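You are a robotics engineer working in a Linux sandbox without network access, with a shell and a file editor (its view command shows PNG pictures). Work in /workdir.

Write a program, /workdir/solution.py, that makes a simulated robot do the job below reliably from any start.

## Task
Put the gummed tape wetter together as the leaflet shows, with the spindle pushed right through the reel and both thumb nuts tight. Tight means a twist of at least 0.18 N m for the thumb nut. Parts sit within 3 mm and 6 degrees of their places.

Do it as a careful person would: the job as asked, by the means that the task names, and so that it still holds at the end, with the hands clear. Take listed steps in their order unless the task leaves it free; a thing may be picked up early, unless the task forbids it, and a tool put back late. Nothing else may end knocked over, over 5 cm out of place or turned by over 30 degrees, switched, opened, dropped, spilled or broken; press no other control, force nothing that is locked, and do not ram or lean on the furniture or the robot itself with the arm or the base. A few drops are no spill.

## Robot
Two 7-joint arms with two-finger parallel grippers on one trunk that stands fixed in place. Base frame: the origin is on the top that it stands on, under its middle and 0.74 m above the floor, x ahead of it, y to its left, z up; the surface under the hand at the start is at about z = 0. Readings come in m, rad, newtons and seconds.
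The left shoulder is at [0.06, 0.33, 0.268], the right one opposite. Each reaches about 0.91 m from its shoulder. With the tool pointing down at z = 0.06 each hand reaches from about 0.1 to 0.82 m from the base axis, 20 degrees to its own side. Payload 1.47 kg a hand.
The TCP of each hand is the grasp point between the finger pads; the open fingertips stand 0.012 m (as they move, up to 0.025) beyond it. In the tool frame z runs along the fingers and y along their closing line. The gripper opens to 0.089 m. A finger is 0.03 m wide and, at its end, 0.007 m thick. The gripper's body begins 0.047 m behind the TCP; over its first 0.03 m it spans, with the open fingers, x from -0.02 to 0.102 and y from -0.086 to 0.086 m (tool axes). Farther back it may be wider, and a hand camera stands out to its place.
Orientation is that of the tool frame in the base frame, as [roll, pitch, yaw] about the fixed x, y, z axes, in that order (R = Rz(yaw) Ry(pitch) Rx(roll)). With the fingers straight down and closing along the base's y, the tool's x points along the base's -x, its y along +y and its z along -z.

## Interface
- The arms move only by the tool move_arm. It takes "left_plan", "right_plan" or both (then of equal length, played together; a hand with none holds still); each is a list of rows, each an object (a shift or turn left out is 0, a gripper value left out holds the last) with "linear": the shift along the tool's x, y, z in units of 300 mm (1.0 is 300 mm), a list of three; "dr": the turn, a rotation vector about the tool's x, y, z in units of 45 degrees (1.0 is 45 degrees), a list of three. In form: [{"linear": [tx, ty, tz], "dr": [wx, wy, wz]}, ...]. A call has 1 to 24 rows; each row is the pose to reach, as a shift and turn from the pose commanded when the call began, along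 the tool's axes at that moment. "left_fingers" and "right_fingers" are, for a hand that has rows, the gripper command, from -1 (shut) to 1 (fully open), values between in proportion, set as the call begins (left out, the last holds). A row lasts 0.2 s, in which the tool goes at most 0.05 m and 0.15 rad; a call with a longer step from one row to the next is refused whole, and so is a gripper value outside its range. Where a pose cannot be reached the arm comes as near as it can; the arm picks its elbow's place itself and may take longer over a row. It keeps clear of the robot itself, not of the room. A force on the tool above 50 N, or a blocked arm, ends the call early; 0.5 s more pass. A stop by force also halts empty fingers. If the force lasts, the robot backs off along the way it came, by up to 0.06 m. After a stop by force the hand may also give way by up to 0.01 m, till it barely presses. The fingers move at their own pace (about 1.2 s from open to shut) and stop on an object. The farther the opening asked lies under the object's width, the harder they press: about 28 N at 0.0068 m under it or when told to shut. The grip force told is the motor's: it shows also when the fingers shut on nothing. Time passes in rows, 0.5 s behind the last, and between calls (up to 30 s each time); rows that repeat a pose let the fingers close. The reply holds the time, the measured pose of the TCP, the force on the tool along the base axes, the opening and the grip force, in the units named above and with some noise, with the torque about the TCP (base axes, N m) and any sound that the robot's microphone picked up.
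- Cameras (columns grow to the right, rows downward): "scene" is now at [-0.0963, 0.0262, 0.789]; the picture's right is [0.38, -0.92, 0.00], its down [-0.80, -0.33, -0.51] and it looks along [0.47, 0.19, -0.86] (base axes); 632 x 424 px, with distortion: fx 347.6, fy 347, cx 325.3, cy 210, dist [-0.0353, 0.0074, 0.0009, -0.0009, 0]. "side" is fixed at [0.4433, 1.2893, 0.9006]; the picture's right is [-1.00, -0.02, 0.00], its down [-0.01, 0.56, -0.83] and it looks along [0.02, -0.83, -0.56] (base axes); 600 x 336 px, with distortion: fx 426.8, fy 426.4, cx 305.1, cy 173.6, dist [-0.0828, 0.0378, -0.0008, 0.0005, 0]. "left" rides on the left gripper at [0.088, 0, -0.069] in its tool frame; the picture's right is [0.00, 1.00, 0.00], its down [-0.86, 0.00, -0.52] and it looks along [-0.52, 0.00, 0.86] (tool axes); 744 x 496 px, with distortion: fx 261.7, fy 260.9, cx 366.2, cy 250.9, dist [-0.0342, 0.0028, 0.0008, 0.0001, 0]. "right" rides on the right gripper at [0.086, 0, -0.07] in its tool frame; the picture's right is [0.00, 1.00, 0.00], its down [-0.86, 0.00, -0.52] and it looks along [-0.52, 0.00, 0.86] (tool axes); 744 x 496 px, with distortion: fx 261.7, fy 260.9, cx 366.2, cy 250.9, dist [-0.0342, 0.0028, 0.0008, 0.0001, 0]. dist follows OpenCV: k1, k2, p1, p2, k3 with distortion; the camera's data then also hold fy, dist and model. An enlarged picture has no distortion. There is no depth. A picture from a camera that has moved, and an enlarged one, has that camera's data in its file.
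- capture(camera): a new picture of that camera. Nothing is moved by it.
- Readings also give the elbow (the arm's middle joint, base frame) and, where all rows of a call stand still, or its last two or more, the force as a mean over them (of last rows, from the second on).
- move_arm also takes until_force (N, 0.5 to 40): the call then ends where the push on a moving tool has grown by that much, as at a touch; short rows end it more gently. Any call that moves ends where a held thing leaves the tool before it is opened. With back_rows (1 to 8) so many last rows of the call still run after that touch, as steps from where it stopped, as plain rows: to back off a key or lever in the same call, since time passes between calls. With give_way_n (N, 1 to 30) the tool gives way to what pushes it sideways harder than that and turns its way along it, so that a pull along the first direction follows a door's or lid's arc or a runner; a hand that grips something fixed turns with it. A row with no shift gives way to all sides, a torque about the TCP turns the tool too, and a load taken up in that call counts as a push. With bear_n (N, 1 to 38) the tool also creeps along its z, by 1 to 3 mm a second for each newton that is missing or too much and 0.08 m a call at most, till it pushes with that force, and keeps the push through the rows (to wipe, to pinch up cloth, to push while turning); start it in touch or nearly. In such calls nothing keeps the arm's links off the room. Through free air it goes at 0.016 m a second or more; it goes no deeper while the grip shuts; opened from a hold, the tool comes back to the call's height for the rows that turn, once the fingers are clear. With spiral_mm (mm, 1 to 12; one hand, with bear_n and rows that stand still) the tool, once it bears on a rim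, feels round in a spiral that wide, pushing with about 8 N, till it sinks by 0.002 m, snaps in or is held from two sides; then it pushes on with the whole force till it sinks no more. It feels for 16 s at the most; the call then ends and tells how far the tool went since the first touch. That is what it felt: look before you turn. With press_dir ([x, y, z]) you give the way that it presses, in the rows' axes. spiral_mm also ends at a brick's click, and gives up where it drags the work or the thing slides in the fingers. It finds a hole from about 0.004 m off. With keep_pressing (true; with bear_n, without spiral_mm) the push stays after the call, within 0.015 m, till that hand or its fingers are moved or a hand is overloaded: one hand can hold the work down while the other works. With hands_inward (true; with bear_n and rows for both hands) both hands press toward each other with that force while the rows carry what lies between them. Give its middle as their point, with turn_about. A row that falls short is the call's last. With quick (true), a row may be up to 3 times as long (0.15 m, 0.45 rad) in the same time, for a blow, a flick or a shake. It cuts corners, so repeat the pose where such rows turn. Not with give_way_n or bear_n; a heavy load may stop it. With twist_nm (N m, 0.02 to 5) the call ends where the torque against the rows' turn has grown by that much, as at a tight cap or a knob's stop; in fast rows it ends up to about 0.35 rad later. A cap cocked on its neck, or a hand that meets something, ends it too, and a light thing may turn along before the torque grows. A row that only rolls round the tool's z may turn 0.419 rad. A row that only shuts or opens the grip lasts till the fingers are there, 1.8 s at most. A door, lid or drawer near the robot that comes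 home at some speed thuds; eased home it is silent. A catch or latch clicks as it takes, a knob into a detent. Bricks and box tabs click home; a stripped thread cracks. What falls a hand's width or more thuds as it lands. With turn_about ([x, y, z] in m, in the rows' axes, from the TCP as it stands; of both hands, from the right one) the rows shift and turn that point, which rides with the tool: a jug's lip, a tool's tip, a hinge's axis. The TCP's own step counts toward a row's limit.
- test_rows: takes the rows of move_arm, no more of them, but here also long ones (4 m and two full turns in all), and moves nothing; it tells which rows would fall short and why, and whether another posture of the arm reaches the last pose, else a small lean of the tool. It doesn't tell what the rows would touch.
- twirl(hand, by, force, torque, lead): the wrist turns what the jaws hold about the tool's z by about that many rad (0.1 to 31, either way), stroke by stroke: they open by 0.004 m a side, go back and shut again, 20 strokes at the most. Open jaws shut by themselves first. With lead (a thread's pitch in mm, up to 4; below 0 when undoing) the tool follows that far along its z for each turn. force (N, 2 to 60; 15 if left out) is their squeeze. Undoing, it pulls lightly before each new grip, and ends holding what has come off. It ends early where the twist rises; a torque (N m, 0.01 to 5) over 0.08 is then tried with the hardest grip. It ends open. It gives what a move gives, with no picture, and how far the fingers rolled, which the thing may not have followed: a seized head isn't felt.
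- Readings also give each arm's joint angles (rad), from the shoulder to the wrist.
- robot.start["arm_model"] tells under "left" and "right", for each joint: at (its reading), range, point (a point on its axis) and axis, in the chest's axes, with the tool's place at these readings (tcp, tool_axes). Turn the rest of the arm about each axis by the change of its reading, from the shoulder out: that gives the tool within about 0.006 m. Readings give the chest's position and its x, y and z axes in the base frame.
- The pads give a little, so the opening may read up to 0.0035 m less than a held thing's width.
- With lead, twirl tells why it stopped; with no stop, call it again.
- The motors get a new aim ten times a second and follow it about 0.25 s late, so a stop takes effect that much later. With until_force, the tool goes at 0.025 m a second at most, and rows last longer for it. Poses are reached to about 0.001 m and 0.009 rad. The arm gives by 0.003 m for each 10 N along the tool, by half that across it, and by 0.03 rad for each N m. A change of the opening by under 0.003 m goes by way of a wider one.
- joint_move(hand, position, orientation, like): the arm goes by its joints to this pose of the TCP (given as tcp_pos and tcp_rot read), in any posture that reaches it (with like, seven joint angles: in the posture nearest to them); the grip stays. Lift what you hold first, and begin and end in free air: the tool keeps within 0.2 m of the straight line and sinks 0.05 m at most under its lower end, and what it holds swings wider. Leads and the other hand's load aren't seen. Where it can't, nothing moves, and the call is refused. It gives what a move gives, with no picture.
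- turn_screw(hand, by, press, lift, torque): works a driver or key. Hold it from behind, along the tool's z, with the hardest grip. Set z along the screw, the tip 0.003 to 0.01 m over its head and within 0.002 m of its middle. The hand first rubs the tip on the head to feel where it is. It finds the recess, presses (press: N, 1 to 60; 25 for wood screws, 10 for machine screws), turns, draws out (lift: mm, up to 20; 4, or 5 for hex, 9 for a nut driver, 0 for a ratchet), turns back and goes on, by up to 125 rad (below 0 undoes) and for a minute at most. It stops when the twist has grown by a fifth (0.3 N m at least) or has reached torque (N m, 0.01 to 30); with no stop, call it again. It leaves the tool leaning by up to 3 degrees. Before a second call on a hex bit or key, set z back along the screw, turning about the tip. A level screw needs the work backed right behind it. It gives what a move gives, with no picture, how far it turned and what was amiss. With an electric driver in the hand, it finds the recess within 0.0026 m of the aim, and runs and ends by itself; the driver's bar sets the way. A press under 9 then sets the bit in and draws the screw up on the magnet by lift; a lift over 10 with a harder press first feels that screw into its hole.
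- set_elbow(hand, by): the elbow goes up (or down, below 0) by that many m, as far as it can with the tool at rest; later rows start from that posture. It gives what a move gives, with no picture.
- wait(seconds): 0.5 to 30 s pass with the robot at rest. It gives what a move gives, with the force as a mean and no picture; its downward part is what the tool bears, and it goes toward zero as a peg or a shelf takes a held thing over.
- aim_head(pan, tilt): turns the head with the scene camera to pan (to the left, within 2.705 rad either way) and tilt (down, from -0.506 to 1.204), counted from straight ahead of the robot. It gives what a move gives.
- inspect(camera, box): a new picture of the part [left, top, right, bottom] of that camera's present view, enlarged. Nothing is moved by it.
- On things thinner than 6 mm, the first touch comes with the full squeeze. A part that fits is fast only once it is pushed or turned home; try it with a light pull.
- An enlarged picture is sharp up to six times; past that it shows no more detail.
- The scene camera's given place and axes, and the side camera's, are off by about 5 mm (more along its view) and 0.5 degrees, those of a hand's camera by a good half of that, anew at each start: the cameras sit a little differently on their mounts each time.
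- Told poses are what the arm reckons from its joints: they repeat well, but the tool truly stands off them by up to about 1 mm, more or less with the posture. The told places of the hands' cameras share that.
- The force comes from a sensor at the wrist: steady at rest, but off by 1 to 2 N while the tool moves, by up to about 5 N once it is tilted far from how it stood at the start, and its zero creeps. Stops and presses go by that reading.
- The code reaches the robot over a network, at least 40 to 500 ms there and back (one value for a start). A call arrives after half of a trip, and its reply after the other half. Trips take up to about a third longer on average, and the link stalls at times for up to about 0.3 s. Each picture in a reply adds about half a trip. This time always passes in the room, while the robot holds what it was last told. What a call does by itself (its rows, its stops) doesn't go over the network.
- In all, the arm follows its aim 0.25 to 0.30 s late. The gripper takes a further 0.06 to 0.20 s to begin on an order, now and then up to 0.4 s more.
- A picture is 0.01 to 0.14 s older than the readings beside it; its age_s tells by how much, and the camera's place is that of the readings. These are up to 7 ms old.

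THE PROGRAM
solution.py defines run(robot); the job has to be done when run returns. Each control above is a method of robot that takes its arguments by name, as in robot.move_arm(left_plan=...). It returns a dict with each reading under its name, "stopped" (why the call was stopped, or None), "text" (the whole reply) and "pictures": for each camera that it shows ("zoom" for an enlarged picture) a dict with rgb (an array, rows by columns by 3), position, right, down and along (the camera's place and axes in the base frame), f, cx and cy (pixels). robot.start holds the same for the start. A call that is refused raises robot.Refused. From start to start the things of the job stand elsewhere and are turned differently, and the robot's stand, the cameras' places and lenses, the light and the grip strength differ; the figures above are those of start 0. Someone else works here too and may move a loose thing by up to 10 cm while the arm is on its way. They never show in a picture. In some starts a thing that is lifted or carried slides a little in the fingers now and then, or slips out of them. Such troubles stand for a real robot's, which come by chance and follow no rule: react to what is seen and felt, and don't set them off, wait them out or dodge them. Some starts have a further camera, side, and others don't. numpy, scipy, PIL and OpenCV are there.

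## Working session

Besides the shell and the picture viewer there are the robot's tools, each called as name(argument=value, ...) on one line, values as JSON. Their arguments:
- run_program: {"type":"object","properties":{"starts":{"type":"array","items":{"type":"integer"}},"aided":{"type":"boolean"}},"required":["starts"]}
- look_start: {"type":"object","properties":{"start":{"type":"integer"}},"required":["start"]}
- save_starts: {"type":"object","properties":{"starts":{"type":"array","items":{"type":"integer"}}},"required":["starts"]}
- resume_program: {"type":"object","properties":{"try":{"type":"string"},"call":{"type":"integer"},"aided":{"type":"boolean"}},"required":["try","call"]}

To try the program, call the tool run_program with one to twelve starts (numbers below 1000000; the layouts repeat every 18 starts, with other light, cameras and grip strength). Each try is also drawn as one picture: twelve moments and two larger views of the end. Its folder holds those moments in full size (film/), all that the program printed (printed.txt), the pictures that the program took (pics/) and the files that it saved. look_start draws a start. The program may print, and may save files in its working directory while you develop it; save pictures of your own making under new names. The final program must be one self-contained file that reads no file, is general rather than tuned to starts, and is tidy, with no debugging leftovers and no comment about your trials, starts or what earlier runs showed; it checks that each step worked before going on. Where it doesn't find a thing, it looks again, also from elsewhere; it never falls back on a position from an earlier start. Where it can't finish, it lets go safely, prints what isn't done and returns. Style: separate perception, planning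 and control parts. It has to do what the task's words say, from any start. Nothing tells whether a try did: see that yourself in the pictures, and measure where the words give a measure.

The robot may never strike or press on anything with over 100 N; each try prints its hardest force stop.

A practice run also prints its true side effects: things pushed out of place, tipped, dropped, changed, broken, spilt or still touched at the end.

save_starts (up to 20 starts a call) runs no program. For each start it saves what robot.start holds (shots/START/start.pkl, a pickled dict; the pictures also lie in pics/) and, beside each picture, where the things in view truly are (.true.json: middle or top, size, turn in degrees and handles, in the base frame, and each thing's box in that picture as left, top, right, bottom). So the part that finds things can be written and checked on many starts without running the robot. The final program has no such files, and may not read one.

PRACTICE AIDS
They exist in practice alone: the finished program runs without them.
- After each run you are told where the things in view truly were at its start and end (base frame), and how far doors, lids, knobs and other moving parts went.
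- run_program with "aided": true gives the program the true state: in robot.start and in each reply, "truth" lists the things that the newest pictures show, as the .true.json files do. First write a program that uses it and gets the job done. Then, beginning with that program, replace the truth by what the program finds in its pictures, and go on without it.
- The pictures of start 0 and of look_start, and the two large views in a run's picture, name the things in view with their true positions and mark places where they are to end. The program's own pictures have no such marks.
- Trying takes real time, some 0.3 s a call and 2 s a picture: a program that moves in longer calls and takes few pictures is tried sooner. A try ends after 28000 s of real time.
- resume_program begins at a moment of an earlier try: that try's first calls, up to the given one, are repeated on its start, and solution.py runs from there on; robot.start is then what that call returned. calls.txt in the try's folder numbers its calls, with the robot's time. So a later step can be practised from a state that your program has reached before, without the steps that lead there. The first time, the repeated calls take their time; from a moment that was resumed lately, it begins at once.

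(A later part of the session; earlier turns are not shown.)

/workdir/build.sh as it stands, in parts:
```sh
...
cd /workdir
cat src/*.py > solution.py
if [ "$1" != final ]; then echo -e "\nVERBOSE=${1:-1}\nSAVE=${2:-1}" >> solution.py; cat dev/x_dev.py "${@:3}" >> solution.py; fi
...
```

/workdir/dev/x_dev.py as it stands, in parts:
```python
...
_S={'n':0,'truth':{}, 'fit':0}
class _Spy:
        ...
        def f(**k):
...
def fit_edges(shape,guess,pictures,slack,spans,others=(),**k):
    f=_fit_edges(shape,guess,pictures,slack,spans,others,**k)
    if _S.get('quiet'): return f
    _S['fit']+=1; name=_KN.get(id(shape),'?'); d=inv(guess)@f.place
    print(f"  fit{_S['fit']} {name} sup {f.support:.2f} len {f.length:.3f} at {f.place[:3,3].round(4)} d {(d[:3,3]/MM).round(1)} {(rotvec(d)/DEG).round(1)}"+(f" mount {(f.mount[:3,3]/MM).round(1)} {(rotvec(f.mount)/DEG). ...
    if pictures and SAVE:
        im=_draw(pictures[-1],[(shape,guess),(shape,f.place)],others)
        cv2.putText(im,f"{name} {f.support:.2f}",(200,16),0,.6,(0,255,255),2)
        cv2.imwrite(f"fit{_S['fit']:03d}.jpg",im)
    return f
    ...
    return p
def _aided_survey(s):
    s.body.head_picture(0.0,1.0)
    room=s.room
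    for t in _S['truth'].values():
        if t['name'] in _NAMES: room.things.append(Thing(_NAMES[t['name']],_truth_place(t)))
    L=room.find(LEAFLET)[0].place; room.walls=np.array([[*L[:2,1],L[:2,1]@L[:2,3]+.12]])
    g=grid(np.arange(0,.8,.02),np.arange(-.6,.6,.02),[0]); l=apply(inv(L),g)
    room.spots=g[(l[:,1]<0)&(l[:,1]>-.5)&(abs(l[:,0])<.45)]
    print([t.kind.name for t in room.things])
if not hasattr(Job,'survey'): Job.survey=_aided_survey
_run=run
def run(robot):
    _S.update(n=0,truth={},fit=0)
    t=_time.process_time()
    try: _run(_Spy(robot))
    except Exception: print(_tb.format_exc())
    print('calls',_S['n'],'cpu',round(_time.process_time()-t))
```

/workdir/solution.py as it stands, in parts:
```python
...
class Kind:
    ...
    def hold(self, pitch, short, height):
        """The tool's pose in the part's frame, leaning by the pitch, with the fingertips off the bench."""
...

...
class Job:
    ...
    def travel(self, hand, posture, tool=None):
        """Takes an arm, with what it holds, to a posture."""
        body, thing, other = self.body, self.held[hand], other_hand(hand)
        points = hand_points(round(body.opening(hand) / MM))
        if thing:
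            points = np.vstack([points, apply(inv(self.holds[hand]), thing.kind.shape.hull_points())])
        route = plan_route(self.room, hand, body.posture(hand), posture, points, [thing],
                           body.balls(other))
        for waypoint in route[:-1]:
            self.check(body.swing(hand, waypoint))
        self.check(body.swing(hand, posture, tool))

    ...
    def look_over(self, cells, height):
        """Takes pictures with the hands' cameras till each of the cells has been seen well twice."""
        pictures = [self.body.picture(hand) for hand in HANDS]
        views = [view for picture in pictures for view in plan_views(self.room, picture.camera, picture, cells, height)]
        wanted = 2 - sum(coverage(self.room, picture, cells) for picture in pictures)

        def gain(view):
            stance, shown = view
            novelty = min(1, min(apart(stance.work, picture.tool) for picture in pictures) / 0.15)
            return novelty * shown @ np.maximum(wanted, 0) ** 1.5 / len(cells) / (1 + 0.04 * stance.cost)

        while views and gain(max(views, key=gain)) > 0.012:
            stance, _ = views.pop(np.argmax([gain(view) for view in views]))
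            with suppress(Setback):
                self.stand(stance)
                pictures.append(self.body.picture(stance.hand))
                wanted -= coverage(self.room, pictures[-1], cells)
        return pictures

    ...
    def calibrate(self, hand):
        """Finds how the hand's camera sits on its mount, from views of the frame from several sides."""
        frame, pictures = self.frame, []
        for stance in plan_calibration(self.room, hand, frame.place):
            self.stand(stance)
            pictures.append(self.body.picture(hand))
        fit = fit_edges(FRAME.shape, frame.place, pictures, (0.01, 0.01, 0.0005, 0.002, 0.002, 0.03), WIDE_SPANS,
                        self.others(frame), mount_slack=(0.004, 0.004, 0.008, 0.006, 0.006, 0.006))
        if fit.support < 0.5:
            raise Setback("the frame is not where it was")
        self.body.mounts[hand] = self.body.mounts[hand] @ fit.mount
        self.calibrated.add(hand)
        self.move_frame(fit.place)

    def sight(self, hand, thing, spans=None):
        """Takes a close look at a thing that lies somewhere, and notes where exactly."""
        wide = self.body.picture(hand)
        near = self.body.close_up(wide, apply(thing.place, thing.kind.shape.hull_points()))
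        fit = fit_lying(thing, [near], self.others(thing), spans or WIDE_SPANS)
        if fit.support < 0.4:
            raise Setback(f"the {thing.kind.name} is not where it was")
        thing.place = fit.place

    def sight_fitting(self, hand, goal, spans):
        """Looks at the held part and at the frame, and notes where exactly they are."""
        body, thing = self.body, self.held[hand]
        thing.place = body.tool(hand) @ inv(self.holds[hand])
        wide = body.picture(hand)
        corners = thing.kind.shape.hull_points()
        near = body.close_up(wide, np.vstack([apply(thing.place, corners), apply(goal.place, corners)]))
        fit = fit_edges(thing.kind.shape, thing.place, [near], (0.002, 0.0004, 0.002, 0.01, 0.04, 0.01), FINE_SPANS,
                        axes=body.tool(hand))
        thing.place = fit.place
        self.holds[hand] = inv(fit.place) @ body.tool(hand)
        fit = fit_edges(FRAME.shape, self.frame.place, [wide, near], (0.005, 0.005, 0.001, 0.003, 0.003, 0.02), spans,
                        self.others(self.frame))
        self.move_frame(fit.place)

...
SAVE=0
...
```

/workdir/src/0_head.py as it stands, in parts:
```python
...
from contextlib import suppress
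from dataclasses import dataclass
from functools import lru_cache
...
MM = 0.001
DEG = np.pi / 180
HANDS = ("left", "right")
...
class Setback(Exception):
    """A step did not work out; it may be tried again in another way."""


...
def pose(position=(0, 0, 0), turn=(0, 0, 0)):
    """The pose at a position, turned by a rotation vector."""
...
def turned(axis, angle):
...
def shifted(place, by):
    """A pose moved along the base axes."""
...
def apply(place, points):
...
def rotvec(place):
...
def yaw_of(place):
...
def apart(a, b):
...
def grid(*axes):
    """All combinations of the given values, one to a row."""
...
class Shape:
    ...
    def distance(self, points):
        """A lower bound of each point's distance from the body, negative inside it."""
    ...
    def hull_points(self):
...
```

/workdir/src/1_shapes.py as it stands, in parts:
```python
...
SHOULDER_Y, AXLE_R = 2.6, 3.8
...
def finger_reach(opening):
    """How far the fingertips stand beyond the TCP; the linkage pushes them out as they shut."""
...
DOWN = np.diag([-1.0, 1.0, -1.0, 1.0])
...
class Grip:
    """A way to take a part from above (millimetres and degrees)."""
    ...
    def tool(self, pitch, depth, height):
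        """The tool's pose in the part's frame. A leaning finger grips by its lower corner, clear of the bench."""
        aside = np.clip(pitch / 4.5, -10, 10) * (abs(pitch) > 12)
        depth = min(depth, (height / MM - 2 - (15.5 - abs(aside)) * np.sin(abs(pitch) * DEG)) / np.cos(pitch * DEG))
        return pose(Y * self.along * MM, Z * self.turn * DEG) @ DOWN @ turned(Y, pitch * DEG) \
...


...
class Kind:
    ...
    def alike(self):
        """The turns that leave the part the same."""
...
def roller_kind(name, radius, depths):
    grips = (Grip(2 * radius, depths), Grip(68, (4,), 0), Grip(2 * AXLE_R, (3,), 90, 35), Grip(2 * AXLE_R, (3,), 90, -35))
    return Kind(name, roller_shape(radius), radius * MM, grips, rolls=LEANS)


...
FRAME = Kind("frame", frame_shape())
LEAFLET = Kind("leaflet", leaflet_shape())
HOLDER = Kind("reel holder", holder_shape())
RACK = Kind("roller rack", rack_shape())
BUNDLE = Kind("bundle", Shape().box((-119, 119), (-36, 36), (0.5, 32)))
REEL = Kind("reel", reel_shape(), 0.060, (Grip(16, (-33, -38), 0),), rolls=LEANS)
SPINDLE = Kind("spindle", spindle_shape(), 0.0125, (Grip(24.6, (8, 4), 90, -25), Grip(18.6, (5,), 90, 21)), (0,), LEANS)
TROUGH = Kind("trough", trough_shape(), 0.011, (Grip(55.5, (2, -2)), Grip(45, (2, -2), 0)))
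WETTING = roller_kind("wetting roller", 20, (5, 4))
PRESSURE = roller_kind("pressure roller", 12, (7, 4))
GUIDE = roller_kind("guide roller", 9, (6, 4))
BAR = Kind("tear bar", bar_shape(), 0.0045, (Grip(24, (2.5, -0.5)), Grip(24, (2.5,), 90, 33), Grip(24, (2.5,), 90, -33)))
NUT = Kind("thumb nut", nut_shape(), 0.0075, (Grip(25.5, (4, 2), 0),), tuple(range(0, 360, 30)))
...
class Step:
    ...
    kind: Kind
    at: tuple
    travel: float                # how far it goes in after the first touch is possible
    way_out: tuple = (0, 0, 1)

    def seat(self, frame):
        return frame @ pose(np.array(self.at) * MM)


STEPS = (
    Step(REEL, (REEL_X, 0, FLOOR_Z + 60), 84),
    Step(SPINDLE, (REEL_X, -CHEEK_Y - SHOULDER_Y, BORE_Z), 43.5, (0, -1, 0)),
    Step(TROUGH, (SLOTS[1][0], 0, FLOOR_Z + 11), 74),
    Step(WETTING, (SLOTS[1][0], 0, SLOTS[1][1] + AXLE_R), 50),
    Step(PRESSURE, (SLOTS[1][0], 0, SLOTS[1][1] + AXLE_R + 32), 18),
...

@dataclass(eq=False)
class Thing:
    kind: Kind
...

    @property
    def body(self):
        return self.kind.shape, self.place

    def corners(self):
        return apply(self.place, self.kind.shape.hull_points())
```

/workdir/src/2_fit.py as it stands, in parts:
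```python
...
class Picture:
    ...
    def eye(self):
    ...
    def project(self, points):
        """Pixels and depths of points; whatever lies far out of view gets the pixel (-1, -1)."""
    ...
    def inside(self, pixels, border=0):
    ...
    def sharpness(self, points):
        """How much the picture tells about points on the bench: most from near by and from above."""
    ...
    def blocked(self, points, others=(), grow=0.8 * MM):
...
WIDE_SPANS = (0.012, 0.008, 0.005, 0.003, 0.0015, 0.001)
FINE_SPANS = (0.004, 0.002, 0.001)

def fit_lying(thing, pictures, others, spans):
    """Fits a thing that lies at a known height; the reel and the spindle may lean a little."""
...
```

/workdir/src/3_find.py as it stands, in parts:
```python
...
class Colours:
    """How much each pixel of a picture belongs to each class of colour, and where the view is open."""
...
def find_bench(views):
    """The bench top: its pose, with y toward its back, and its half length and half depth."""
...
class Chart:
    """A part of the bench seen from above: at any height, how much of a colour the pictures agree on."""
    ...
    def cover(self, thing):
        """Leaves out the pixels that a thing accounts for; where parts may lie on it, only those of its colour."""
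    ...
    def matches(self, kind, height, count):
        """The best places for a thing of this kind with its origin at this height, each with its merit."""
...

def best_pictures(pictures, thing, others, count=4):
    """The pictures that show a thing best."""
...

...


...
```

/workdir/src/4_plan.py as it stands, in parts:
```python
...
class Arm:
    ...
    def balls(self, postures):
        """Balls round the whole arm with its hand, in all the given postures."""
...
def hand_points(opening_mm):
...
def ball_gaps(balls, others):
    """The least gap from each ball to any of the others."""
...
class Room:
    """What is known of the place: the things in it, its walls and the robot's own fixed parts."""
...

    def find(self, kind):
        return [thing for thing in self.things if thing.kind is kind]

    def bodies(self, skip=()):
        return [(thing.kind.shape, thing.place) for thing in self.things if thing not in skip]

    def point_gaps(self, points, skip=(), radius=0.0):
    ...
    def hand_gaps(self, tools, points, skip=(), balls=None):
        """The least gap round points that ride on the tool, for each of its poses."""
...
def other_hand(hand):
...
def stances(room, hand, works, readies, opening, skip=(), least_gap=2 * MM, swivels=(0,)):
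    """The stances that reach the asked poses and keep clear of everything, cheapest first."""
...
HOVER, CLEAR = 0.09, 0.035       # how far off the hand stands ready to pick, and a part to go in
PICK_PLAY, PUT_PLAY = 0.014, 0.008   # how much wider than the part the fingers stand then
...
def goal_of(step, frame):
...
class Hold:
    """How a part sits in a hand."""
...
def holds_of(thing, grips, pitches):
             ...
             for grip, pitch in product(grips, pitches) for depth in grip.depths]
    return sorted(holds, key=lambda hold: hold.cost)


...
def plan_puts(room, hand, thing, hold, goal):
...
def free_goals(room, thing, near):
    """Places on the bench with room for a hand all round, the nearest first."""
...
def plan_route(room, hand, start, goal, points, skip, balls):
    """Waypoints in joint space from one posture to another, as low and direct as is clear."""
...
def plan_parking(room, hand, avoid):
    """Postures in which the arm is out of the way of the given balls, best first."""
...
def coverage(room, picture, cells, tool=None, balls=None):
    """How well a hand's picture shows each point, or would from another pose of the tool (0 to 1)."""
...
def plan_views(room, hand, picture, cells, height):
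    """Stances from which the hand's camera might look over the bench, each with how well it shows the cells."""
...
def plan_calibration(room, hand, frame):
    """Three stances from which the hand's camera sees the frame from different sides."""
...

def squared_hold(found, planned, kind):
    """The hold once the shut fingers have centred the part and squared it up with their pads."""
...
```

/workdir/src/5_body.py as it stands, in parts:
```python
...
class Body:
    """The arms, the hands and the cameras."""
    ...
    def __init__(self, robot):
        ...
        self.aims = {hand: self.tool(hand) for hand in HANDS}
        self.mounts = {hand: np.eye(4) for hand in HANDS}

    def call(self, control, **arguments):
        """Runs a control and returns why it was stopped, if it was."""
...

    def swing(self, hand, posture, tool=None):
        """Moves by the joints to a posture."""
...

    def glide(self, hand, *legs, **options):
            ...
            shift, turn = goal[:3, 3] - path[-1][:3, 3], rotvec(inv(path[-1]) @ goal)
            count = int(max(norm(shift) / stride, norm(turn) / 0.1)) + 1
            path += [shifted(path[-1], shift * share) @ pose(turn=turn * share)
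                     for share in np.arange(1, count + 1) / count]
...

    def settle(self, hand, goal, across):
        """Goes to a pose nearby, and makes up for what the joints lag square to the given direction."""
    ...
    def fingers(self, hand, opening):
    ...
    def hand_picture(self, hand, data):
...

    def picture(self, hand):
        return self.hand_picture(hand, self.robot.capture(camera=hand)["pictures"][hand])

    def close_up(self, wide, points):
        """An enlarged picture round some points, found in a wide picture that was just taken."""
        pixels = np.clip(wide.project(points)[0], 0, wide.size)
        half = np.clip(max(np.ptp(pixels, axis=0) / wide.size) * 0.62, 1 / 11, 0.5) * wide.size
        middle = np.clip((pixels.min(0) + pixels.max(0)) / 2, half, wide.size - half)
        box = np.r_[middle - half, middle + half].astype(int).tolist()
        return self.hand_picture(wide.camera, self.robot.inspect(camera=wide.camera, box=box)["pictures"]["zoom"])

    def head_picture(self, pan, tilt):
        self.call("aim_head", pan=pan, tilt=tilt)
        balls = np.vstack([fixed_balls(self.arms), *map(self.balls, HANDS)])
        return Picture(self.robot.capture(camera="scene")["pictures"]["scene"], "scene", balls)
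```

```bash
cd /workdir; python - <<'E'
def sub(p,a,b):
    s=open(p).read(); assert s.count(a)==1,(p,a); open(p,'w').write(s.replace(a,b))
def between(p,a,b,new):
    s=open(p).read(); i=s.index(a); j=s.index(b,i) if b else len(s); open(p,'w').write(s[:i]+new+s[j:])
p='/workdir/src/0_head.py'
sub(p,'''    """A step did not work out; it may be tried again in another way."""
''','''    """Something did not work out; it may be tried again in another way."""


class Surprise(Setback):
    """The room is not as it was thought to be; it has to be looked at again."""
''')
sub(p,'from dataclasses import dataclass','from dataclasses import dataclass, replace')
p='/workdir/src/1_shapes.py'
sub(p,'aside = np.clip(pitch / 4.5, -10, 10) * (abs(pitch) > 12)','aside = pitch / 4.5 if abs(pitch) > 12 and not self.along else 0')
sub(p,'Grip(2 * AXLE_R, (3,), 90, 35), Grip(2 * AXLE_R, (3,), 90, -35))','Grip(2 * AXLE_R, (4,), 90, 39), Grip(2 * AXLE_R, (4,), 90, -39))')
sub(p,'''    way_out: tuple = (0, 0, 1)
''','''    way_out: tuple = (0, 0, 1)
    push: float = 6.0            # N, at which it counts as stopped
''')
sub(p,'43.5, (0, -1, 0))','43.5, (0, -1, 0), 12)')
p='/workdir/src/2_fit.py'
between(p,'def fit_lying','','''def clearly_better(fit, other):
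    return other if other.support > fit.support + 0.07 else fit


def fit_lying(thing, pictures, others, spans):
    """Fits a thing that lies at about the height and the lean noted for it, unless the pictures insist on others."""
    kind = thing.kind
    turn = 0.0 if kind is NUT else 0.1
    lean = {REEL: 0.03, SPINDLE: 0.05}.get(kind, 0.01 if kind.grips else 0.003)
    fit = fit_edges(kind.shape, thing.place, pictures, (0.008, 0.008, 0.0007, lean, 0, turn), spans, others)
    if kind.grips and fit.support < 0.8:
        tip = 0 if len(kind.rolls) > 1 else 0.15
        slack = (0.008, 0.008, 0.006, 0.15, tip, turn)
        fit = clearly_better(fit, fit_edges(kind.shape, thing.place, pictures, slack, WIDE_SPANS, others))
    return fit


def fit_held(thing, tool, pictures):
    """Fits a part between the fingers, where it can only have slid or turned in the plane of the pads."""
    shape, tip = thing.kind.shape, 0.0 if thing.kind is REEL else 1.0
    fit = fit_edges(shape, thing.place, pictures, (0.0012, 0.0003, 0.0006, 0.005, 0.015 * tip, 0.005), FINE_SPANS[1:], axes=tool)
    for slide, spans in ((0.003, FINE_SPANS), (0.008, WIDE_SPANS)):
        if fit.support < 0.85:
            slack = (slide, 0.0003, slide, 0.005, 30 * slide * tip, 0.005)
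            fit = clearly_better(fit, fit_edges(shape, thing.place, pictures, slack, spans, axes=tool))
    return fit
''')
p='/workdir/src/3_find.py'
between(p,'def best_pictures','','''def best_pictures(pictures, thing, others):
    """The few pictures that show a thing best, of those that show a good part of it."""
    points = thing.corners()
    points = points[::len(points) // 30 + 1] + 0.002 * Z
    seen = {picture: np.mean(picture.inside(picture.project(points)[0], 4) & ~picture.blocked(points, others))
            for picture in pictures}
    return sorted((picture for picture in pictures if seen[picture] > 0.3),
                  key=lambda picture: -seen[picture] ** 2 * picture.sharpness(thing.place[:3, 3]))[:4]


def search(chart, kind, known):
    """A further thing of this kind, if the colours and the edges in the pictures bear one out."""
    heights = {REEL: (0.068,), GUIDE: (0.031, kind.rest)}.get(kind, (kind.rest,))
    guesses = [match for height in heights for match in chart.matches(kind, height, 3)]
    least = max(0.25, max(merit for merit, _ in guesses) - 0.15)
    guesses = [(merit, place) for merit, place in guesses if merit > least]
    if kind is REEL:
        guesses += [(0.55, holder.place @ pose((x, 0, 0.068))) for holder in known if holder.kind is HOLDER for x in (-0.025, 0.025)]
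    turns = {FRAME: (0, 180), HOLDER: (0, 180), SPINDLE: (0, 180), WETTING: (0, 45, 90, 135)}.get(kind, (0,))
    spans = WIDE_SPANS if kind.grips else (0.02, *WIDE_SPANS)
    pictures, others = [view.picture for view in chart.views], [thing.body for thing in known]
    best, best_score = None, 0.8 if kind is LEAFLET else 1.02
    for (merit, place), turn in product(guesses, turns):
        guess = Thing(kind, place @ turned(Z, turn * DEG))
        fit = fit_lying(guess, best_pictures(pictures, guess, others), others, spans)
        if merit + fit.support > best_score:
            best, best_score = Thing(kind, fit.place), merit + fit.support
    return best
''')
p='/workdir/src/4_plan.py'
sub(p,'''        return [(thing.kind.shape, thing.place) for thing in self.things if thing not in skip]
''','''        return [thing.body for thing in self.things if thing not in skip]

    def missing(self):
        return [kind for kind, count in STOCK.items() if len(self.find(kind)) < count and kind is not BUNDLE]

    def move_frame(self, place):
        """Notes a new place for the frame, with the parts that are in it."""
        change = place @ inv(self.frame.place)
        for thing in self.things:
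            if thing.step or thing.kind is FRAME:
                thing.place = change @ thing.place

    def set_bench(self, bench, half):
        """Walls stand behind the bench and beyond its right end."""
        self.walls = np.array([(*bench[:2, axis], bench[:2, axis] @ bench[:2, 3] + half[axis] + gap)
                               for axis, gap in ((0, 0.12), (1, 0.01))])
        spots = apply(bench, grid(*(np.linspace(0.055 - h, h - 0.055, int(h / 0.016)) for h in half), [0]))
        reach = np.min([norm(spots - arm.shoulder, axis=1) for arm in self.arms.values()], 0)
        self.spots = spots[reach < 0.9]
''')
sub(p,'''    def find(self, kind):''','''    @property
    def frame(self):
        return self.find(FRAME)[0]

    def find(self, kind):''')
sub(p,'''    return sorted(holds, key=lambda hold: hold.cost)
''','''    holds = [hold for hold in holds
             if thing.kind.shape.distance(apply(hold.tool, hand_points(round(hold.width / MM) + 2))).min() > 0]
    return sorted(holds, key=lambda hold: hold.cost)
''')
sub(p,'''def squared_hold(found, planned, kind):''','''def plan_strokes(room, hand, posture, upright, nut, balls):
    """The least and the most that the tool may be turned about its z from the upright pose over a nut."""
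    arm = room.arms[hand]
    angles = np.arange(-24, 25) * 0.1
    tools = np.array([upright @ turned(Z, angle) for angle in angles])
    wrist = posture[6] + angles * np.sign(arm.axes[6] @ arm.tool[:3, 2])
    gaps = room.hand_gaps(tools, hand_points(round((NUT.grips[0].width * MM + PUT_PLAY) / MM)), [nut], balls)
    free = (gaps > min(2 * MM, gaps[24] - 0.5 * MM)) & (abs(wrist) < arm.high[6] - 0.2)
    back, on = (np.argmin(np.r_[side, False]) for side in (free[23::-1], free[25:]))
    return -0.1 * min(back, 24 - on), 0.1 * on


def squared_hold(found, planned, kind):''')
sub('/workdir/src/1_shapes.py','''@dataclass(eq=False)
class Thing''','''STOCK = {FRAME: 1, LEAFLET: 1, HOLDER: 1, RACK: 1, BUNDLE: 1, REEL: 1,
         TROUGH: 1, SPINDLE: 1, BAR: 1, WETTING: 1, PRESSURE: 1, GUIDE: 2, NUT: 2}


@dataclass(eq=False)
class Thing''')
p='/workdir/src/5_body.py'
sub(p,'''        self.mounts = {hand: np.eye(4) for hand in HANDS}
''','''        self.mounts = {hand: np.eye(4) for hand in HANDS}
        self.wide = {}
''')
sub(p,'''    def swing(self''','''    def twist(self, hand):
        """The torque with which a thing resists a turn about the tool's z."""
        return -np.array(self.readings[f"{hand}_ft_torque"]) @ self.tool(hand)[:3, 2]

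    def swing(self''')
sub(p,'''            count = int(max(norm(shift) / stride, norm(turn) / 0.1)) + 1
''','''            rolling = norm(shift) < 1e-6 and norm(turn[:2]) < 1e-6
            count = int(max(norm(shift) / stride, norm(turn) / (0.4 if rolling else 0.1))) + 1
''')
between(p,'    def picture(self, hand):','    def head_picture','''    def picture(self, hand):
        self.wide[hand] = self.hand_picture(hand, self.robot.capture(camera=hand)["pictures"][hand])
        return self.wide[hand]

    def close_up(self, hand, points):
        """An enlarged picture round some points."""
        wide = self.wide[hand]
        pixels = np.clip(wide.project(apply(wide.tool @ inv(self.tool(hand)), points))[0], 0, wide.size)
        half = np.clip(max(np.ptp(pixels, axis=0) / wide.size) * 0.65, 1 / 11, 0.5) * wide.size
        middle = np.clip((pixels.min(0) + pixels.max(0)) / 2, half, wide.size - half)
        box = np.r_[middle - half, middle + half].astype(int).tolist()
        return self.hand_picture(hand, self.robot.inspect(camera=hand, box=box)["pictures"]["zoom"])

''')
E
cat > src/6_job.py <<'E'


# =============================================================================================
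# Control: moving about, looking, handling, and the job
# =============================================================================================

@dataclass(eq=False)
class Load:
    hand: str
    thing: Thing
    hold: Hold
    sure: bool = True            # whether the hold is known well enough to fit the part


class Pilot:
    """Takes the arms from place to place, clear of the room and of each other, and minds the load."""

    def __init__(self, body, room):
        self.body, self.room = body, room
        self.load = None
        self.stance = None

    def check(self, stopped):
        """Raises a setback if a move was stopped, or if the load is no longer held as it was."""
        body, load = self.body, self.load
        if load:
            load.thing.place = body.tool(load.hand) @ inv(load.hold.tool)
            if abs(body.opening(load.hand) - load.hold.width) > 2.5 * MM or "left the tool" in (stopped or ""):
                body.call("wait", seconds=2)
                load.hold.width, load.sure = body.opening(load.hand), False
                if load.hold.width > 3 * MM:
                    raise Setback(f"the {load.thing.kind.name} has shifted in the fingers")
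                self.room.things.remove(load.thing)
                self.load = None
                raise Surprise(f"the {load.thing.kind.name} has slipped out of the fingers")
        if stopped:
            raise Surprise(stopped)

    def glide(self, hand, *legs, **options):
        self.check(self.body.glide(hand, *legs, **options))

    def travel(self, hand, posture, tool=None):
        """Takes an arm, with what it holds, to a posture."""
        body, points, skip = self.body, hand_points(round(self.body.opening(hand) / MM)), []
        if self.load and self.load.hand == hand:
            skip = [self.load.thing]
            points = np.vstack([points, apply(inv(self.load.hold.tool), skip[0].kind.shape.hull_points())])
        route = plan_route(self.room, hand, body.posture(hand), posture, points, skip, body.balls(other_hand(hand)))
        for waypoint in route[:-1]:
            self.check(body.swing(hand, waypoint))
        self.check(body.swing(hand, posture, tool))

    def park(self, hand, avoid):
        """Moves an arm away from some balls, if it is near them."""
        if ball_gaps(self.body.balls(hand), avoid).min() > 0.05:
            return
        for posture in plan_parking(self.room, hand, avoid):
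            try:
                return self.travel(hand, posture)
            except Surprise:
                raise
            except Setback:
                continue

    def make_way(self, hand, stances):
        """Parks the other arm if it is near the way of this one through the stances."""
        postures = [self.body.posture(hand), *(p for stance in stances for p in (stance.posture, stance.work_posture))]
        path = np.vstack([np.linspace(a, b, 6) for a, b in zip(postures, postures[1:])])
        self.park(other_hand(hand), self.body.arms[hand].balls(path))

    def stand(self, stance):
        self.stance = stance
        self.make_way(stance.hand, [stance])
        self.travel(stance.hand, stance.posture, stance.ready)


class Scout:
    """Finds out where things are, and keeps the room up to date."""

    def __init__(self, pilot):
        self.pilot, self.body, self.room = pilot, pilot.body, pilot.room
        self.calibrated = set()

    def others(self, thing):
        return [other.body for other in self.room.things if other is not thing and apart(other.place, thing.place) < 0.45]

    def look_over(self, cells, height):
        """Takes pictures with the hands' cameras till each of the cells has been seen well twice."""
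        pictures = [self.body.picture(hand) for hand in HANDS]
        views = [view for picture in pictures for view in plan_views(self.room, picture.camera, picture, cells, height)]
        wanted = 2 - sum(coverage(self.room, picture, cells) for picture in pictures)

        def gain(view):
            stance, shown = view
            novelty = min(1, min(apart(stance.work, picture.tool) for picture in pictures) / 0.15)
            return novelty * shown @ np.maximum(wanted, 0) ** 1.5 / (1 + 0.04 * stance.cost)

        while views and gain(max(views, key=gain)) > min(14, len(cells) / 12):
            stance, _ = views.pop(np.argmax([gain(view) for view in views]))
            with suppress(Setback):
                self.pilot.stand(stance)
                pictures.append(self.body.picture(stance.hand))
                wanted -= coverage(self.room, pictures[-1], cells)
        return pictures

    def confirm(self, thing, pictures):
        """Where the pictures show a known thing: None if they show that it has gone."""
        others = self.others(thing)
        pictures = [p for p in best_pictures(pictures, thing, others) if p.sharpness(thing.place[:3, 3]) > 0.08]
        fit = fit_lying(thing, pictures, others, WIDE_SPANS)
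        return thing.place if fit.length < 0.04 else fit.place if fit.support > 0.5 else None

    def take_stock(self, pictures, cells, kinds=STOCK):
        """Checks the things known among the cells against the pictures, and searches for those that are missing."""
        room, chart = self.room, Chart([Colours(picture) for picture in pictures], cells)
        held = self.pilot.load and self.pilot.load.thing
        for thing in [thing for thing in room.things if not thing.step and thing is not held]:
            if norm(cells[:, :2] - thing.place[:2, 3], axis=1).min() < 0.1:
                place = self.confirm(thing, pictures)
                if thing.kind is FRAME:
                    found = search(chart, FRAME, []) if place is None else Thing(FRAME, place)
                    room.move_frame((found or thing).place)
                elif place is None:
                    room.things.remove(thing)
                else:
                    thing.place = place
        for thing in room.things:
            chart.cover(thing)
        for kind in kinds:
            while len(room.find(kind)) < STOCK[kind] and (found := search(chart, kind, room.things)):
                room.things.append(found)
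                chart.cover(found)

    def calibrate(self, hand):
        """Finds how the hand's camera sits on its mount, from views of the frame from several sides."""
        frame, pictures = self.room.frame, []
        for stance in plan_calibration(self.room, hand, frame.place):
            with suppress(Setback):
                self.pilot.stand(stance)
                pictures.append(self.body.picture(hand))
        fit = fit_edges(FRAME.shape, frame.place, pictures, (0.01, 0.01, 0.0005, 0.002, 0.002, 0.03), WIDE_SPANS,
                        self.others(frame), mount_slack=(0.004, 0.004, 0.008, 0.006, 0.006, 0.006))
        if len(pictures) > 1 and fit.support > 0.55:
            self.body.mounts[hand] = self.body.mounts[hand] @ fit.mount
            self.calibrated.add(hand)
            self.room.move_frame(fit.place)
        return pictures

    def survey(self):
        """Finds the bench and everything on it. The hands stay high till the tall things are known."""
        body, room = self.body, self.room
        pictures = [body.picture(hand) for hand in HANDS] + [body.head_picture(pan, 1.1) for pan in (-1.5, -0.5, 0.5, 1.5)]
        room.set_bench(*find_bench([Colours(picture) for picture in pictures]))
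        room.floor = LEAFLET_TOP
        for height in (0.31, 0.36, 0.41):
            pictures = self.look_over(room.spots, height)
            self.take_stock(pictures, room.spots, (FRAME, LEAFLET))
            if room.find(FRAME) and room.find(LEAFLET):
                break
        if not room.find(FRAME):
            raise Setback("the frame was not found")
        room.floor = REEL_TOP
        pictures += [picture for hand in HANDS for picture in self.calibrate(hand)]
        for picture in pictures:
            picture.place = picture.told @ body.mounts[picture.camera]
        self.take_stock(pictures, room.spots)
        room.floor = 0.0
        if room.missing():
            self.look_again()

    def look_again(self, near=None):
        """Looks at the bench round a point, and then at all of it for as long as something is missing."""
        room = self.room
        areas = [] if near is None else [(room.spots[norm(room.spots[:, :2] - near[:2], axis=1) < 0.22], 0.22)]
        for cells, height in [*areas, (room.spots, 0.31), (room.spots, 0.24)]:
            room.floor = LEAFLET_TOP if LEAFLET in room.missing() else REEL_TOP
            if len(cells):
                self.take_stock(self.look_over(cells, height), cells)
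            room.floor = 0.0
            if not room.missing():
                break

    def sight(self, hand, thing, spans):
        """Takes a close look at a thing that lies somewhere, and notes where exactly."""
        fit = fit_lying(thing, [self.body.close_up(hand, thing.corners())], self.others(thing), spans)
        if fit.support < 0.55:
            self.room.things.remove(thing)
            raise Surprise(f"the {thing.kind.name} is not where it was")
        thing.place = fit.place

    def sight_frame(self, pictures, spans):
        frame = self.room.frame
        fit = fit_edges(FRAME.shape, frame.place, pictures, (0.005, 0.005, 0.001, 0.003, 0.003, 0.02), spans, self.others(frame))
        if fit.support < 0.55:
            raise Surprise("the frame is not where it was")
        self.room.move_frame(fit.place)

    def sight_load(self, step, spans):
        """Looks at the held part and at the frame, and notes where exactly they are."""
        body, load = self.body, self.pilot.load
        thing, tool = load.thing, body.tool(load.hand)
        seat = Thing(thing.kind, step.seat(self.room.frame.place))
        pictures = [body.picture(load.hand), body.close_up(load.hand, np.vstack([thing.corners(), seat.corners()]))]
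        fit = fit_held(thing, tool, pictures[1:])
        if fit.support < 0.5:
            load.sure = False
            raise Setback(f"the {thing.kind.name} is not in the fingers as it was")
        thing.place, load.hold.tool = fit.place, inv(fit.place) @ tool
        self.sight_frame(pictures, spans)

    def sight_seat(self, hand, thing):
        """Looks at a part that was let go in the frame, and tells whether it sits in its place."""
        pictures = [self.body.picture(hand), self.body.close_up(hand, thing.corners())]
        self.sight_frame(pictures, FINE_SPANS)
        fit = fit_lying(thing, pictures[1:], self.others(thing), FINE_SPANS)
        if fit.support < 0.45:
            self.room.things.remove(thing)
            raise Surprise(f"the {thing.kind.name} is not where it was let go")
        seat = thing.step.seat(self.room.frame.place)
        thing.place = fit.place
        axis = 2 if thing.kind is NUT else 1
        return apart(seat, fit.place) < 2.8 * MM and abs(seat[:3, axis] @ fit.place[:3, axis]) > np.cos(5 * DEG)


class Fitter:
    """Picks parts up, sets them down, fits them, and screws the nuts tight."""
    TIGHT = 0.27    # N m, half as much again as is asked

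    def __init__(self, scout):
        self.scout, self.pilot, self.body, self.room = scout, scout.pilot, scout.body, scout.room

    def need_room(self, work, opening, thing):
        if self.room.hand_gaps(work[None], hand_points(round(opening / MM)), [thing])[0] < 0:
            raise Setback(f"there is no room for the hand at the {thing.kind.name}")

    def pick(self, thing, hold, stance):
        body, pilot, hand = self.body, self.pilot, stance.hand
        grip, opening = inv(thing.place) @ stance.work, hold.width + PICK_PLAY
        pilot.stand(stance)
        body.fingers(hand, opening)
        try:
            self.scout.sight(hand, thing, WIDE_SPANS)
            self.need_room(thing.place @ grip, opening, thing)
            pilot.check(body.settle(hand, thing.place @ grip @ pose(-0.035 * Z), stance.work[:3, 2]))
            self.scout.sight(hand, thing, FINE_SPANS)
            work = thing.place @ grip
            pilot.glide(hand, (work @ pose(-0.025 * Z), 0.005), (work, 0.004), until_force=8)
            body.fingers(hand, 0)
            if not -3.5 * MM < body.opening(hand) - hold.width < 2 * MM:
                raise Surprise(f"the fingers did not close on the {thing.kind.name}")
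        except Setback:
            body.fingers(hand, opening)
            body.glide(hand, (body.tool(hand) @ pose(-0.06 * Z), 0.015))
            raise
        tool, step = body.tool(hand), thing.step
        held = squared_hold(inv(thing.place) @ tool, hold.tool, thing.kind)
        pilot.load, thing.step = Load(hand, thing, Hold(held, body.opening(hand))), None
        if step:
            goal = goal_of(step, self.room.frame.place)
            pilot.glide(hand, (shifted(tool, goal.way_out * (goal.travel + CLEAR)), 0.005), until_force=20)
        else:
            lifted = shifted(tool, 0.012 * Z)
            pilot.glide(hand, (lifted, 0.006), (lifted @ pose(-0.08 * Z), 0.025))

    def let_go(self, away):
        """Opens the hand and draws it back along the fingers, then to the given pose."""
        load, self.pilot.load = self.pilot.load, None
        self.body.fingers(load.hand, load.hold.width + PUT_PLAY)
        self.pilot.glide(load.hand, (self.body.tool(load.hand) @ pose(-0.016 * Z), 0.006), (away, 0.03))

    def set_down(self, goal):
        """Lowers the load onto the bench till it is felt to stand, and lets go."""
        load = self.pilot.load
        found = plan_puts(self.room, load.hand, load.thing, load.hold, goal)
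        if not found:
            raise Setback(f"the {load.thing.kind.name} cannot be set down there")
        self.pilot.stand(found[0])
        stopped = self.body.glide(load.hand, (shifted(found[0].work, -0.02 * Z), 0.003), until_force=4)
        self.pilot.check(None)
        self.let_go(shifted(self.body.tool(load.hand), HOVER * Z))
        if not (stopped and load.sure):
            self.room.things.remove(load.thing)
            raise Surprise(f"the {load.thing.kind.name} has to be found again")

    def fit(self, step):
        """Brings the load before its seat, lines it up by sight, and pushes it home."""
        body, pilot, load = self.body, self.pilot, self.pilot.load
        hand, thing = load.hand, load.thing
        goal = goal_of(step, self.room.frame.place)
        found = plan_puts(self.room, hand, thing, load.hold, goal)
        if not found:
            load.sure = False
            raise Setback(f"the {thing.kind.name} cannot be fitted as it is held")
        stance, turn = found[0], thing.kind.alike()[found[0].index]
        pilot.stand(stance)

        def at(depth):
            return shifted(work, goal.way_out * depth)

        try:
            for spans in (WIDE_SPANS, FINE_SPANS):
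                self.scout.sight_load(step, spans)
                goal = goal_of(step, self.room.frame.place)
                work = goal.place @ turn @ load.hold.tool
                self.need_room(work, load.hold.width + PUT_PLAY, thing)
                pilot.check(body.settle(hand, at(goal.travel + 0.007), goal.way_out))
            work = shifted(body.aims[hand], goal.way_out * ((work - body.aims[hand])[:3, 3] @ goal.way_out))
            body.glide(hand, (at(goal.travel - 0.005), 0.002), (at(min(0.005, goal.travel - 0.005)), 0.005),
                       (at(-0.005), 0.0015), until_force=step.push)
            pilot.check(None)
            short = (body.tool(hand) - work)[:3, 3] @ goal.way_out
            print("   short", round(short / MM, 1), body.readings["stopped"], body.force(hand))  # DEV
            if short > (goal.travel + 1.5 * MM if thing.kind is NUT else 3 * MM):
                raise Setback(f"the {thing.kind.name} is caught {short / MM:.0f} mm before its seat")
        except Setback:
            depth = (body.tool(hand) - stance.ready)[:3, 3] @ goal.way_out
            body.glide(hand, (shifted(body.tool(hand), -depth * goal.way_out), 0.008))
            raise
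        thing.place, thing.step = goal.place @ turn, step
        if thing.kind is NUT:
            pilot.load = None
            self.screw_down(hand, thing)
            pilot.load = load
            self.let_go(shifted(body.tool(hand), (goal.travel + CLEAR) * Z))
        else:
            self.let_go(at(goal.travel + CLEAR))
        return self.scout.sight_seat(hand, thing)

    def screw_down(self, hand, nut):
        """Turns a nut that the fingers hold on its stud, stroke by stroke, till it is tight."""
        body, grip = self.body, NUT.grips[0]
        upright = pose(nut.place[:3, 3], Z * yaw_of(body.tool(hand))) @ DOWN @ pose(Z * (grip.depths[0] * MM - finger_reach(grip.width * MM)))
        first, last = plan_strokes(self.room, hand, body.posture(hand), upright, nut, body.balls(other_hand(hand)))
        start = body.aims[hand]
        body.glide(hand, *[(upright @ turned(Z, angle) @ inv(upright) @ start, 0.01) for angle in np.linspace(0, last, 7)[1:]], twist_nm=0.15)
        turned_by, snug = 0.0, False
        print("   strokes", first, last)  # DEV
        for _ in range(80):
            body.fingers(hand, grip.width * MM + PUT_PLAY)
            here = rotvec(inv(upright) @ body.tool(hand))[2]
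            self.pilot.glide(hand, (upright @ turned(Z, here), 0.01), (upright @ turned(Z, first), 0.01))
            zero, force = body.twist(hand), body.force(hand)
            body.fingers(hand, 0)
            if abs(body.opening(hand) - grip.width * MM) > 3 * MM:
                raise Surprise("the thumb nut is not on its stud")
            side = body.force(hand) - force  # DEV
            if not snug:
                snug = bool(body.glide(hand, (upright @ turned(Z, last), 0.01), twist_nm=0.12))
                turned_by += rotvec(inv(upright @ turned(Z, first)) @ body.tool(hand))[2]
                print(f"   stroke {turned_by:.1f} {side} {body.force(hand) - force} {body.twist(hand) - zero:.2f} {body.readings['stopped']}")  # DEV
                if turned_by > 60:
                    break
                continue
            twists = [0.0]
            for angle in np.arange(first + 0.13, min(last, first + 1.5), 0.13):
                self.pilot.glide(hand, (upright @ turned(Z, angle), 0.01))
                twists.append(body.twist(hand) - zero)
                if twists[-1] > self.TIGHT or (len(twists) > 5 and min(twists[-5:]) > 0.21):
                    print("   twists", np.round(twists, 2))  # DEV
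                    return
            print("   twists", np.round(twists, 2))  # DEV
            snug = max(twists) > 0.1
        raise Setback("the thumb nut does not come tight")


class Job:
    """Goes through the leaflet's steps, and tries each again after a setback."""
    TRIES = 10

    def __init__(self, robot):
        self.body = Body(robot)
        self.room = Room(self.body.arms)
        self.pilot = Pilot(self.body, self.room)
        self.scout = Scout(self.pilot)
        self.fitter = Fitter(self.scout)
        self.done = []

    def choose(self, step):
        """The part to take for a step, and the transfer that brings it to its seat or nearer to it."""
        room, goal = self.room, goal_of(step, self.room.frame.place)
        things = [thing for thing in room.things if thing.step is step] or [thing for thing in room.find(step.kind) if not thing.step]
        for plan in (plan_transfer, plan_relay):
            options = [(thing, transfer) for thing in things if (transfer := plan(room, thing, goal))]
            if options:
                return min(options, key=lambda option: option[1].cost)
        raise Surprise(f"there is no way to take the {step.kind.name}" if things else f"the {step.kind.name} was not found")

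    def put_aside(self):
        load = self.pilot.load
        for goal in islice(free_goals(self.room, load.thing, load.thing.place[:3, 3]), 40):
            if plan_puts(self.room, load.hand, load.thing, load.hold, goal):
                return self.fitter.set_down(goal)
        raise Setback(f"there is no place for the {load.thing.kind.name}")

    def advance(self, step):
        """Takes the next action toward a step, and tells whether the step is done with it."""
        if self.pilot.load and not self.pilot.load.sure:
            return self.put_aside()
        if not self.pilot.load:
            thing, transfer = self.choose(step)
            print("==", step.kind.name, transfer.pick.hand, round(transfer.cost, 1), "" if transfer.goal.step else "relay")  # DEV
            self.pilot.make_way(transfer.pick.hand, [transfer.pick, transfer.put])
            self.fitter.pick(thing, transfer.hold, transfer.pick)
            if not transfer.goal.step:
                return self.fitter.set_down(transfer.goal)
        return self.fitter.fit(step)

    def do(self, step):
        self.room.shunned.clear()
        for _ in range(self.TRIES):
            try:
                if self.advance(step):
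                    return True
            except Setback as setback:
                print(f"Setback: {setback}.")
                stance = self.pilot.stance
                self.room.shunned.append(stance)
                if isinstance(setback, Surprise):
                    self.scout.look_again(self.body.tool(stance.hand)[:3, 3])
        return False

    def withdraw(self):
        """Sets down whatever is still held, and takes both hands clear of the work."""
        for _ in range(3):
            with suppress(Setback):
                if self.pilot.load:
                    self.put_aside()
        for hand, frame in product(HANDS, self.room.find(FRAME)):
            with suppress(Setback):
                self.pilot.park(hand, np.array([(*frame.place[:3, 3], 0.22)]))

    def run(self):
        try:
            self.scout.survey()
            for step in STEPS:
                if not self.do(step):
                    break
                self.done.append(step)
        except Setback as setback:
            print(f"Setback: {setback}.")
        self.withdraw()
        left = [step.kind.name for step in STEPS[len(self.done):]]
        print(f"Not done: {', '.join(left)}." if left else "The tape wetter is together, and both thumb nuts are tight.")


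def run(robot):
    Job(robot).run()
E
python - <<'E'
def sub(p,a,b):
    s=open(p).read(); assert s.count(a)==1,(p,a); open(p,'w').write(s.replace(a,b))
sub('/workdir/src/1_shapes.py','STOCK = {','LEAFLET_TOP, REEL_TOP = 0.27, 0.13    # m: the tallest thing on the bench, and the next\nSTOCK = {')
s=open('/workdir/dev/x_dev.py').read()
a=s.index('def _aided_survey'); b=s.index('_run=run')
s=s[:a]+'''def _quiet(f):
    def g(*a,**k):
        q=_S.get('quiet'); _S['quiet']=True
        try: return f(*a,**k)
        finally: _S['quiet']=q
    return g
_take_stock=_quiet(Scout.take_stock)
def _ts(s,pictures,cells,*a):
    before=list(s.room.things); _take_stock(s,pictures,cells,*a)
    print(f"  stock from {len(pictures)} pics, {len(cells)} cells: gone",[t.kind.name for t in before if t not in s.room.things],'new',[(t.kind.name,*(t.place[:3,3]/MM).round().astype(int).tolist(),round(yaw_of(t.place)/DEG)) for t in s.room.things if t not in before],'missing',[k.name for k in s.room.missing()])
    if SAVE:
        import pickle; _S['stock']=_S.get('stock',0)+1
        with open(f"stock{_S['stock']}.pkl",'wb') as f: pickle.dump(dict(pics=[vars(p)|{'blockers':None,'levels':[],'rgb':cv2.imencode('.jpg',p.rgb,[1,97])[1]} for p in pictures],cells=cells,things=[(t.kind.name,t.place,bool(t.step)) for t in before]),f) if _S['stock']>2 else None
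Scout.take_stock=_ts
'''+s[b:]
s=s.replace("print(f\"  fit{_S['fit']} {name}","print(f\"  [{_S['n']}] fit{_S['fit']} {name}")
s=s.replace("def run(robot):\n    _S.update(n=0,truth={},fit=0)","""import builtins as _b
_LOG=[]
def print(*a):
    line=' '.join(map(str,a)); _LOG.append(line)
    if line.startswith(('Setback','Not done','The tape','calls','Traceback')): _b.print(line if not line.startswith('Setback') else f"[{_S['n']}] "+line)
def run(robot):
    _S.update(n=0,truth={},fit=0,stock=0); _LOG.clear()""")
s+="    open('log.txt','w').write('\\n'.join(_LOG)+'\\n')\n"
open('/workdir/dev/x_dev.py','w').write(s)
E
sed -i 's#^cat src/\*.py > solution.py#cat src/*.py > solution.py; [ "$1" = final ] \&\& sed -i "/# DEV$/d" solution.py#' build.sh; ./build.sh 1 1
```

```text
1915 solution.py
sed: -e expression #1, char 93: unknown option to 's'
```

run_program(starts=[31,35])

```text
start 31: the program ran to its end; ended at 909 s after 512 calls; force stops 0; side effects: none; picture: runs/014_start31/film.png
truly, at the start (base frame, m): tape wetter frame middle [0.443, 0.183, 0.048], turned -135.0 degrees; gummed tape reel middle [0.735, 0.396, 0.068], turned -105.0 degrees; reel spindle middle [0.664, 0.241, 0.013], turned -149.0 degrees; water trough middle [0.535, 0.435, 0.011], turned 10.0 degrees; wetting roller middle [0.156, 0.266, 0.02], turned 131.0 degrees; guide roller middle [0.201, 0.001, 0.031], turned -131.0 degrees; pressure roller middle [0.325, -0.066, 0.012], turned 160.0 degrees; guide roller middle [0.126, -0.085, 0.031], turned -131.0 degrees; tear bar middle [0.343, 0.264, 0.005], turned 26.0 degrees; thumb nut middle [0.237, 0.166, 0.008], turned -146.0 degrees; thumb nut middle [0.115, 0.117, 0.008], turned 39.0 degrees; leaflet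 middle [0.628, -0.034, 0.133], turned -135.0 degrees; roller rack middle [0.187, -0.015, 0.018], turned -131.0 degrees
truly, at the end (base frame, m): tape wetter frame middle [0.443, 0.183, 0.048], turned -135.0 degrees; gummed tape reel middle [0.522, 0.259, 0.074], turned 45.0 degrees; reel spindle middle [0.508, 0.273, 0.074], turned -135.0 degrees; water trough middle [0.414, 0.154, 0.023], turned -135.0 degrees; wetting roller middle [0.415, 0.155, 0.042], turned -135.0 degrees; guide roller middle [0.452, 0.191, 0.06], turned 45.0 degrees; pressure roller middle [0.414, 0.154, 0.074], turned -135.0 degrees; guide roller middle [0.378, 0.118, 0.06], turned -135.0 degrees; tear bar middle [0.338, 0.079, 0.054], turned 45.0 degrees; thumb nut middle [0.317, 0.101, 0.066], turned -150.0 degrees; thumb nut middle [0.36, 0.057, 0.066], turned 116.0 degrees
[134] Setback: the spindle has slipped out of the fingers.
[309] Setback: the tear bar is caught 14 mm before its seat.
The tape wetter is together, and both thumb nuts are tight.
calls 512 cpu 109

start 35: the program ran to its end; ended at 724 s after 458 calls; force stops 0; side effects: none; picture: runs/014_start35/film.png
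truly, at the start (base frame, m): tape wetter frame middle [0.265, 0.09, 0.048], turned 167.0 degrees; gummed tape reel middle [0.41, 0.336, 0.068], turned -71.0 degrees; reel spindle middle [0.495, 0.303, 0.016], turned 101.0 degrees; water trough middle [0.251, 0.279, 0.011], turned 107.0 degrees; wetting roller middle [0.489, -0.248, 0.02], turned 67.0 degrees; guide roller middle [0.389, -0.343, 0.031], turned -88.0 degrees; pressure roller middle [0.5, -0.126, 0.012], turned -170.0 degrees; guide roller middle [0.393, -0.458, 0.031], turned -88.0 degrees; tear bar middle [0.304, -0.093, 0.005], turned 169.0 degrees; thumb nut middle [0.177, -0.173, 0.008], turned 108.0 degrees; thumb nut middle [0.342, -0.2, 0.008], turned -68.0 degrees; roller rack middle [0.39, -0.364, 0.018], turned -88.0 degrees; leaflet middle [0.662, -0.022, 0.133], turned -92.0 degrees; reel holder middle [0.418, 0.311, 0.02], turned -71.0 degrees
truly, at the end (base frame, m): tape wetter frame middle [0.265, 0.09, 0.048], turned 167.0 degrees; gummed tape reel middle [0.372, 0.064, 0.074], turned 167.0 degrees; reel spindle middle [0.376, 0.083, 0.074], turned -103.0 degrees; water trough middle [0.226, 0.099, 0.023], turned 168.0 degrees; wetting roller middle [0.226, 0.098, 0.042], turned 168.0 degrees; guide roller middle [0.277, 0.086, 0.06], turned -13.0 degrees; pressure roller middle [0.226, 0.098, 0.074], turned 167.0 degrees; guide roller middle [0.175, 0.109, 0.06], turned -12.0 degrees; tear bar middle [0.121, 0.121, 0.054], turned 168.0 degrees; thumb nut middle [0.115, 0.091, 0.066], turned 5.0 degrees; thumb nut middle [0.128, 0.152, 0.066], turned -108.0 degrees; roller rack middle [0.39, -0.365, 0.018], turned -88.0 degrees; reel holder middle [0.418, 0.311, 0.02], turned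 -71.0 degrees
[80] Setback: the spindle is not where it was.
The tape wetter is together, and both thumb nuts are tight.
calls 458 cpu 84
```

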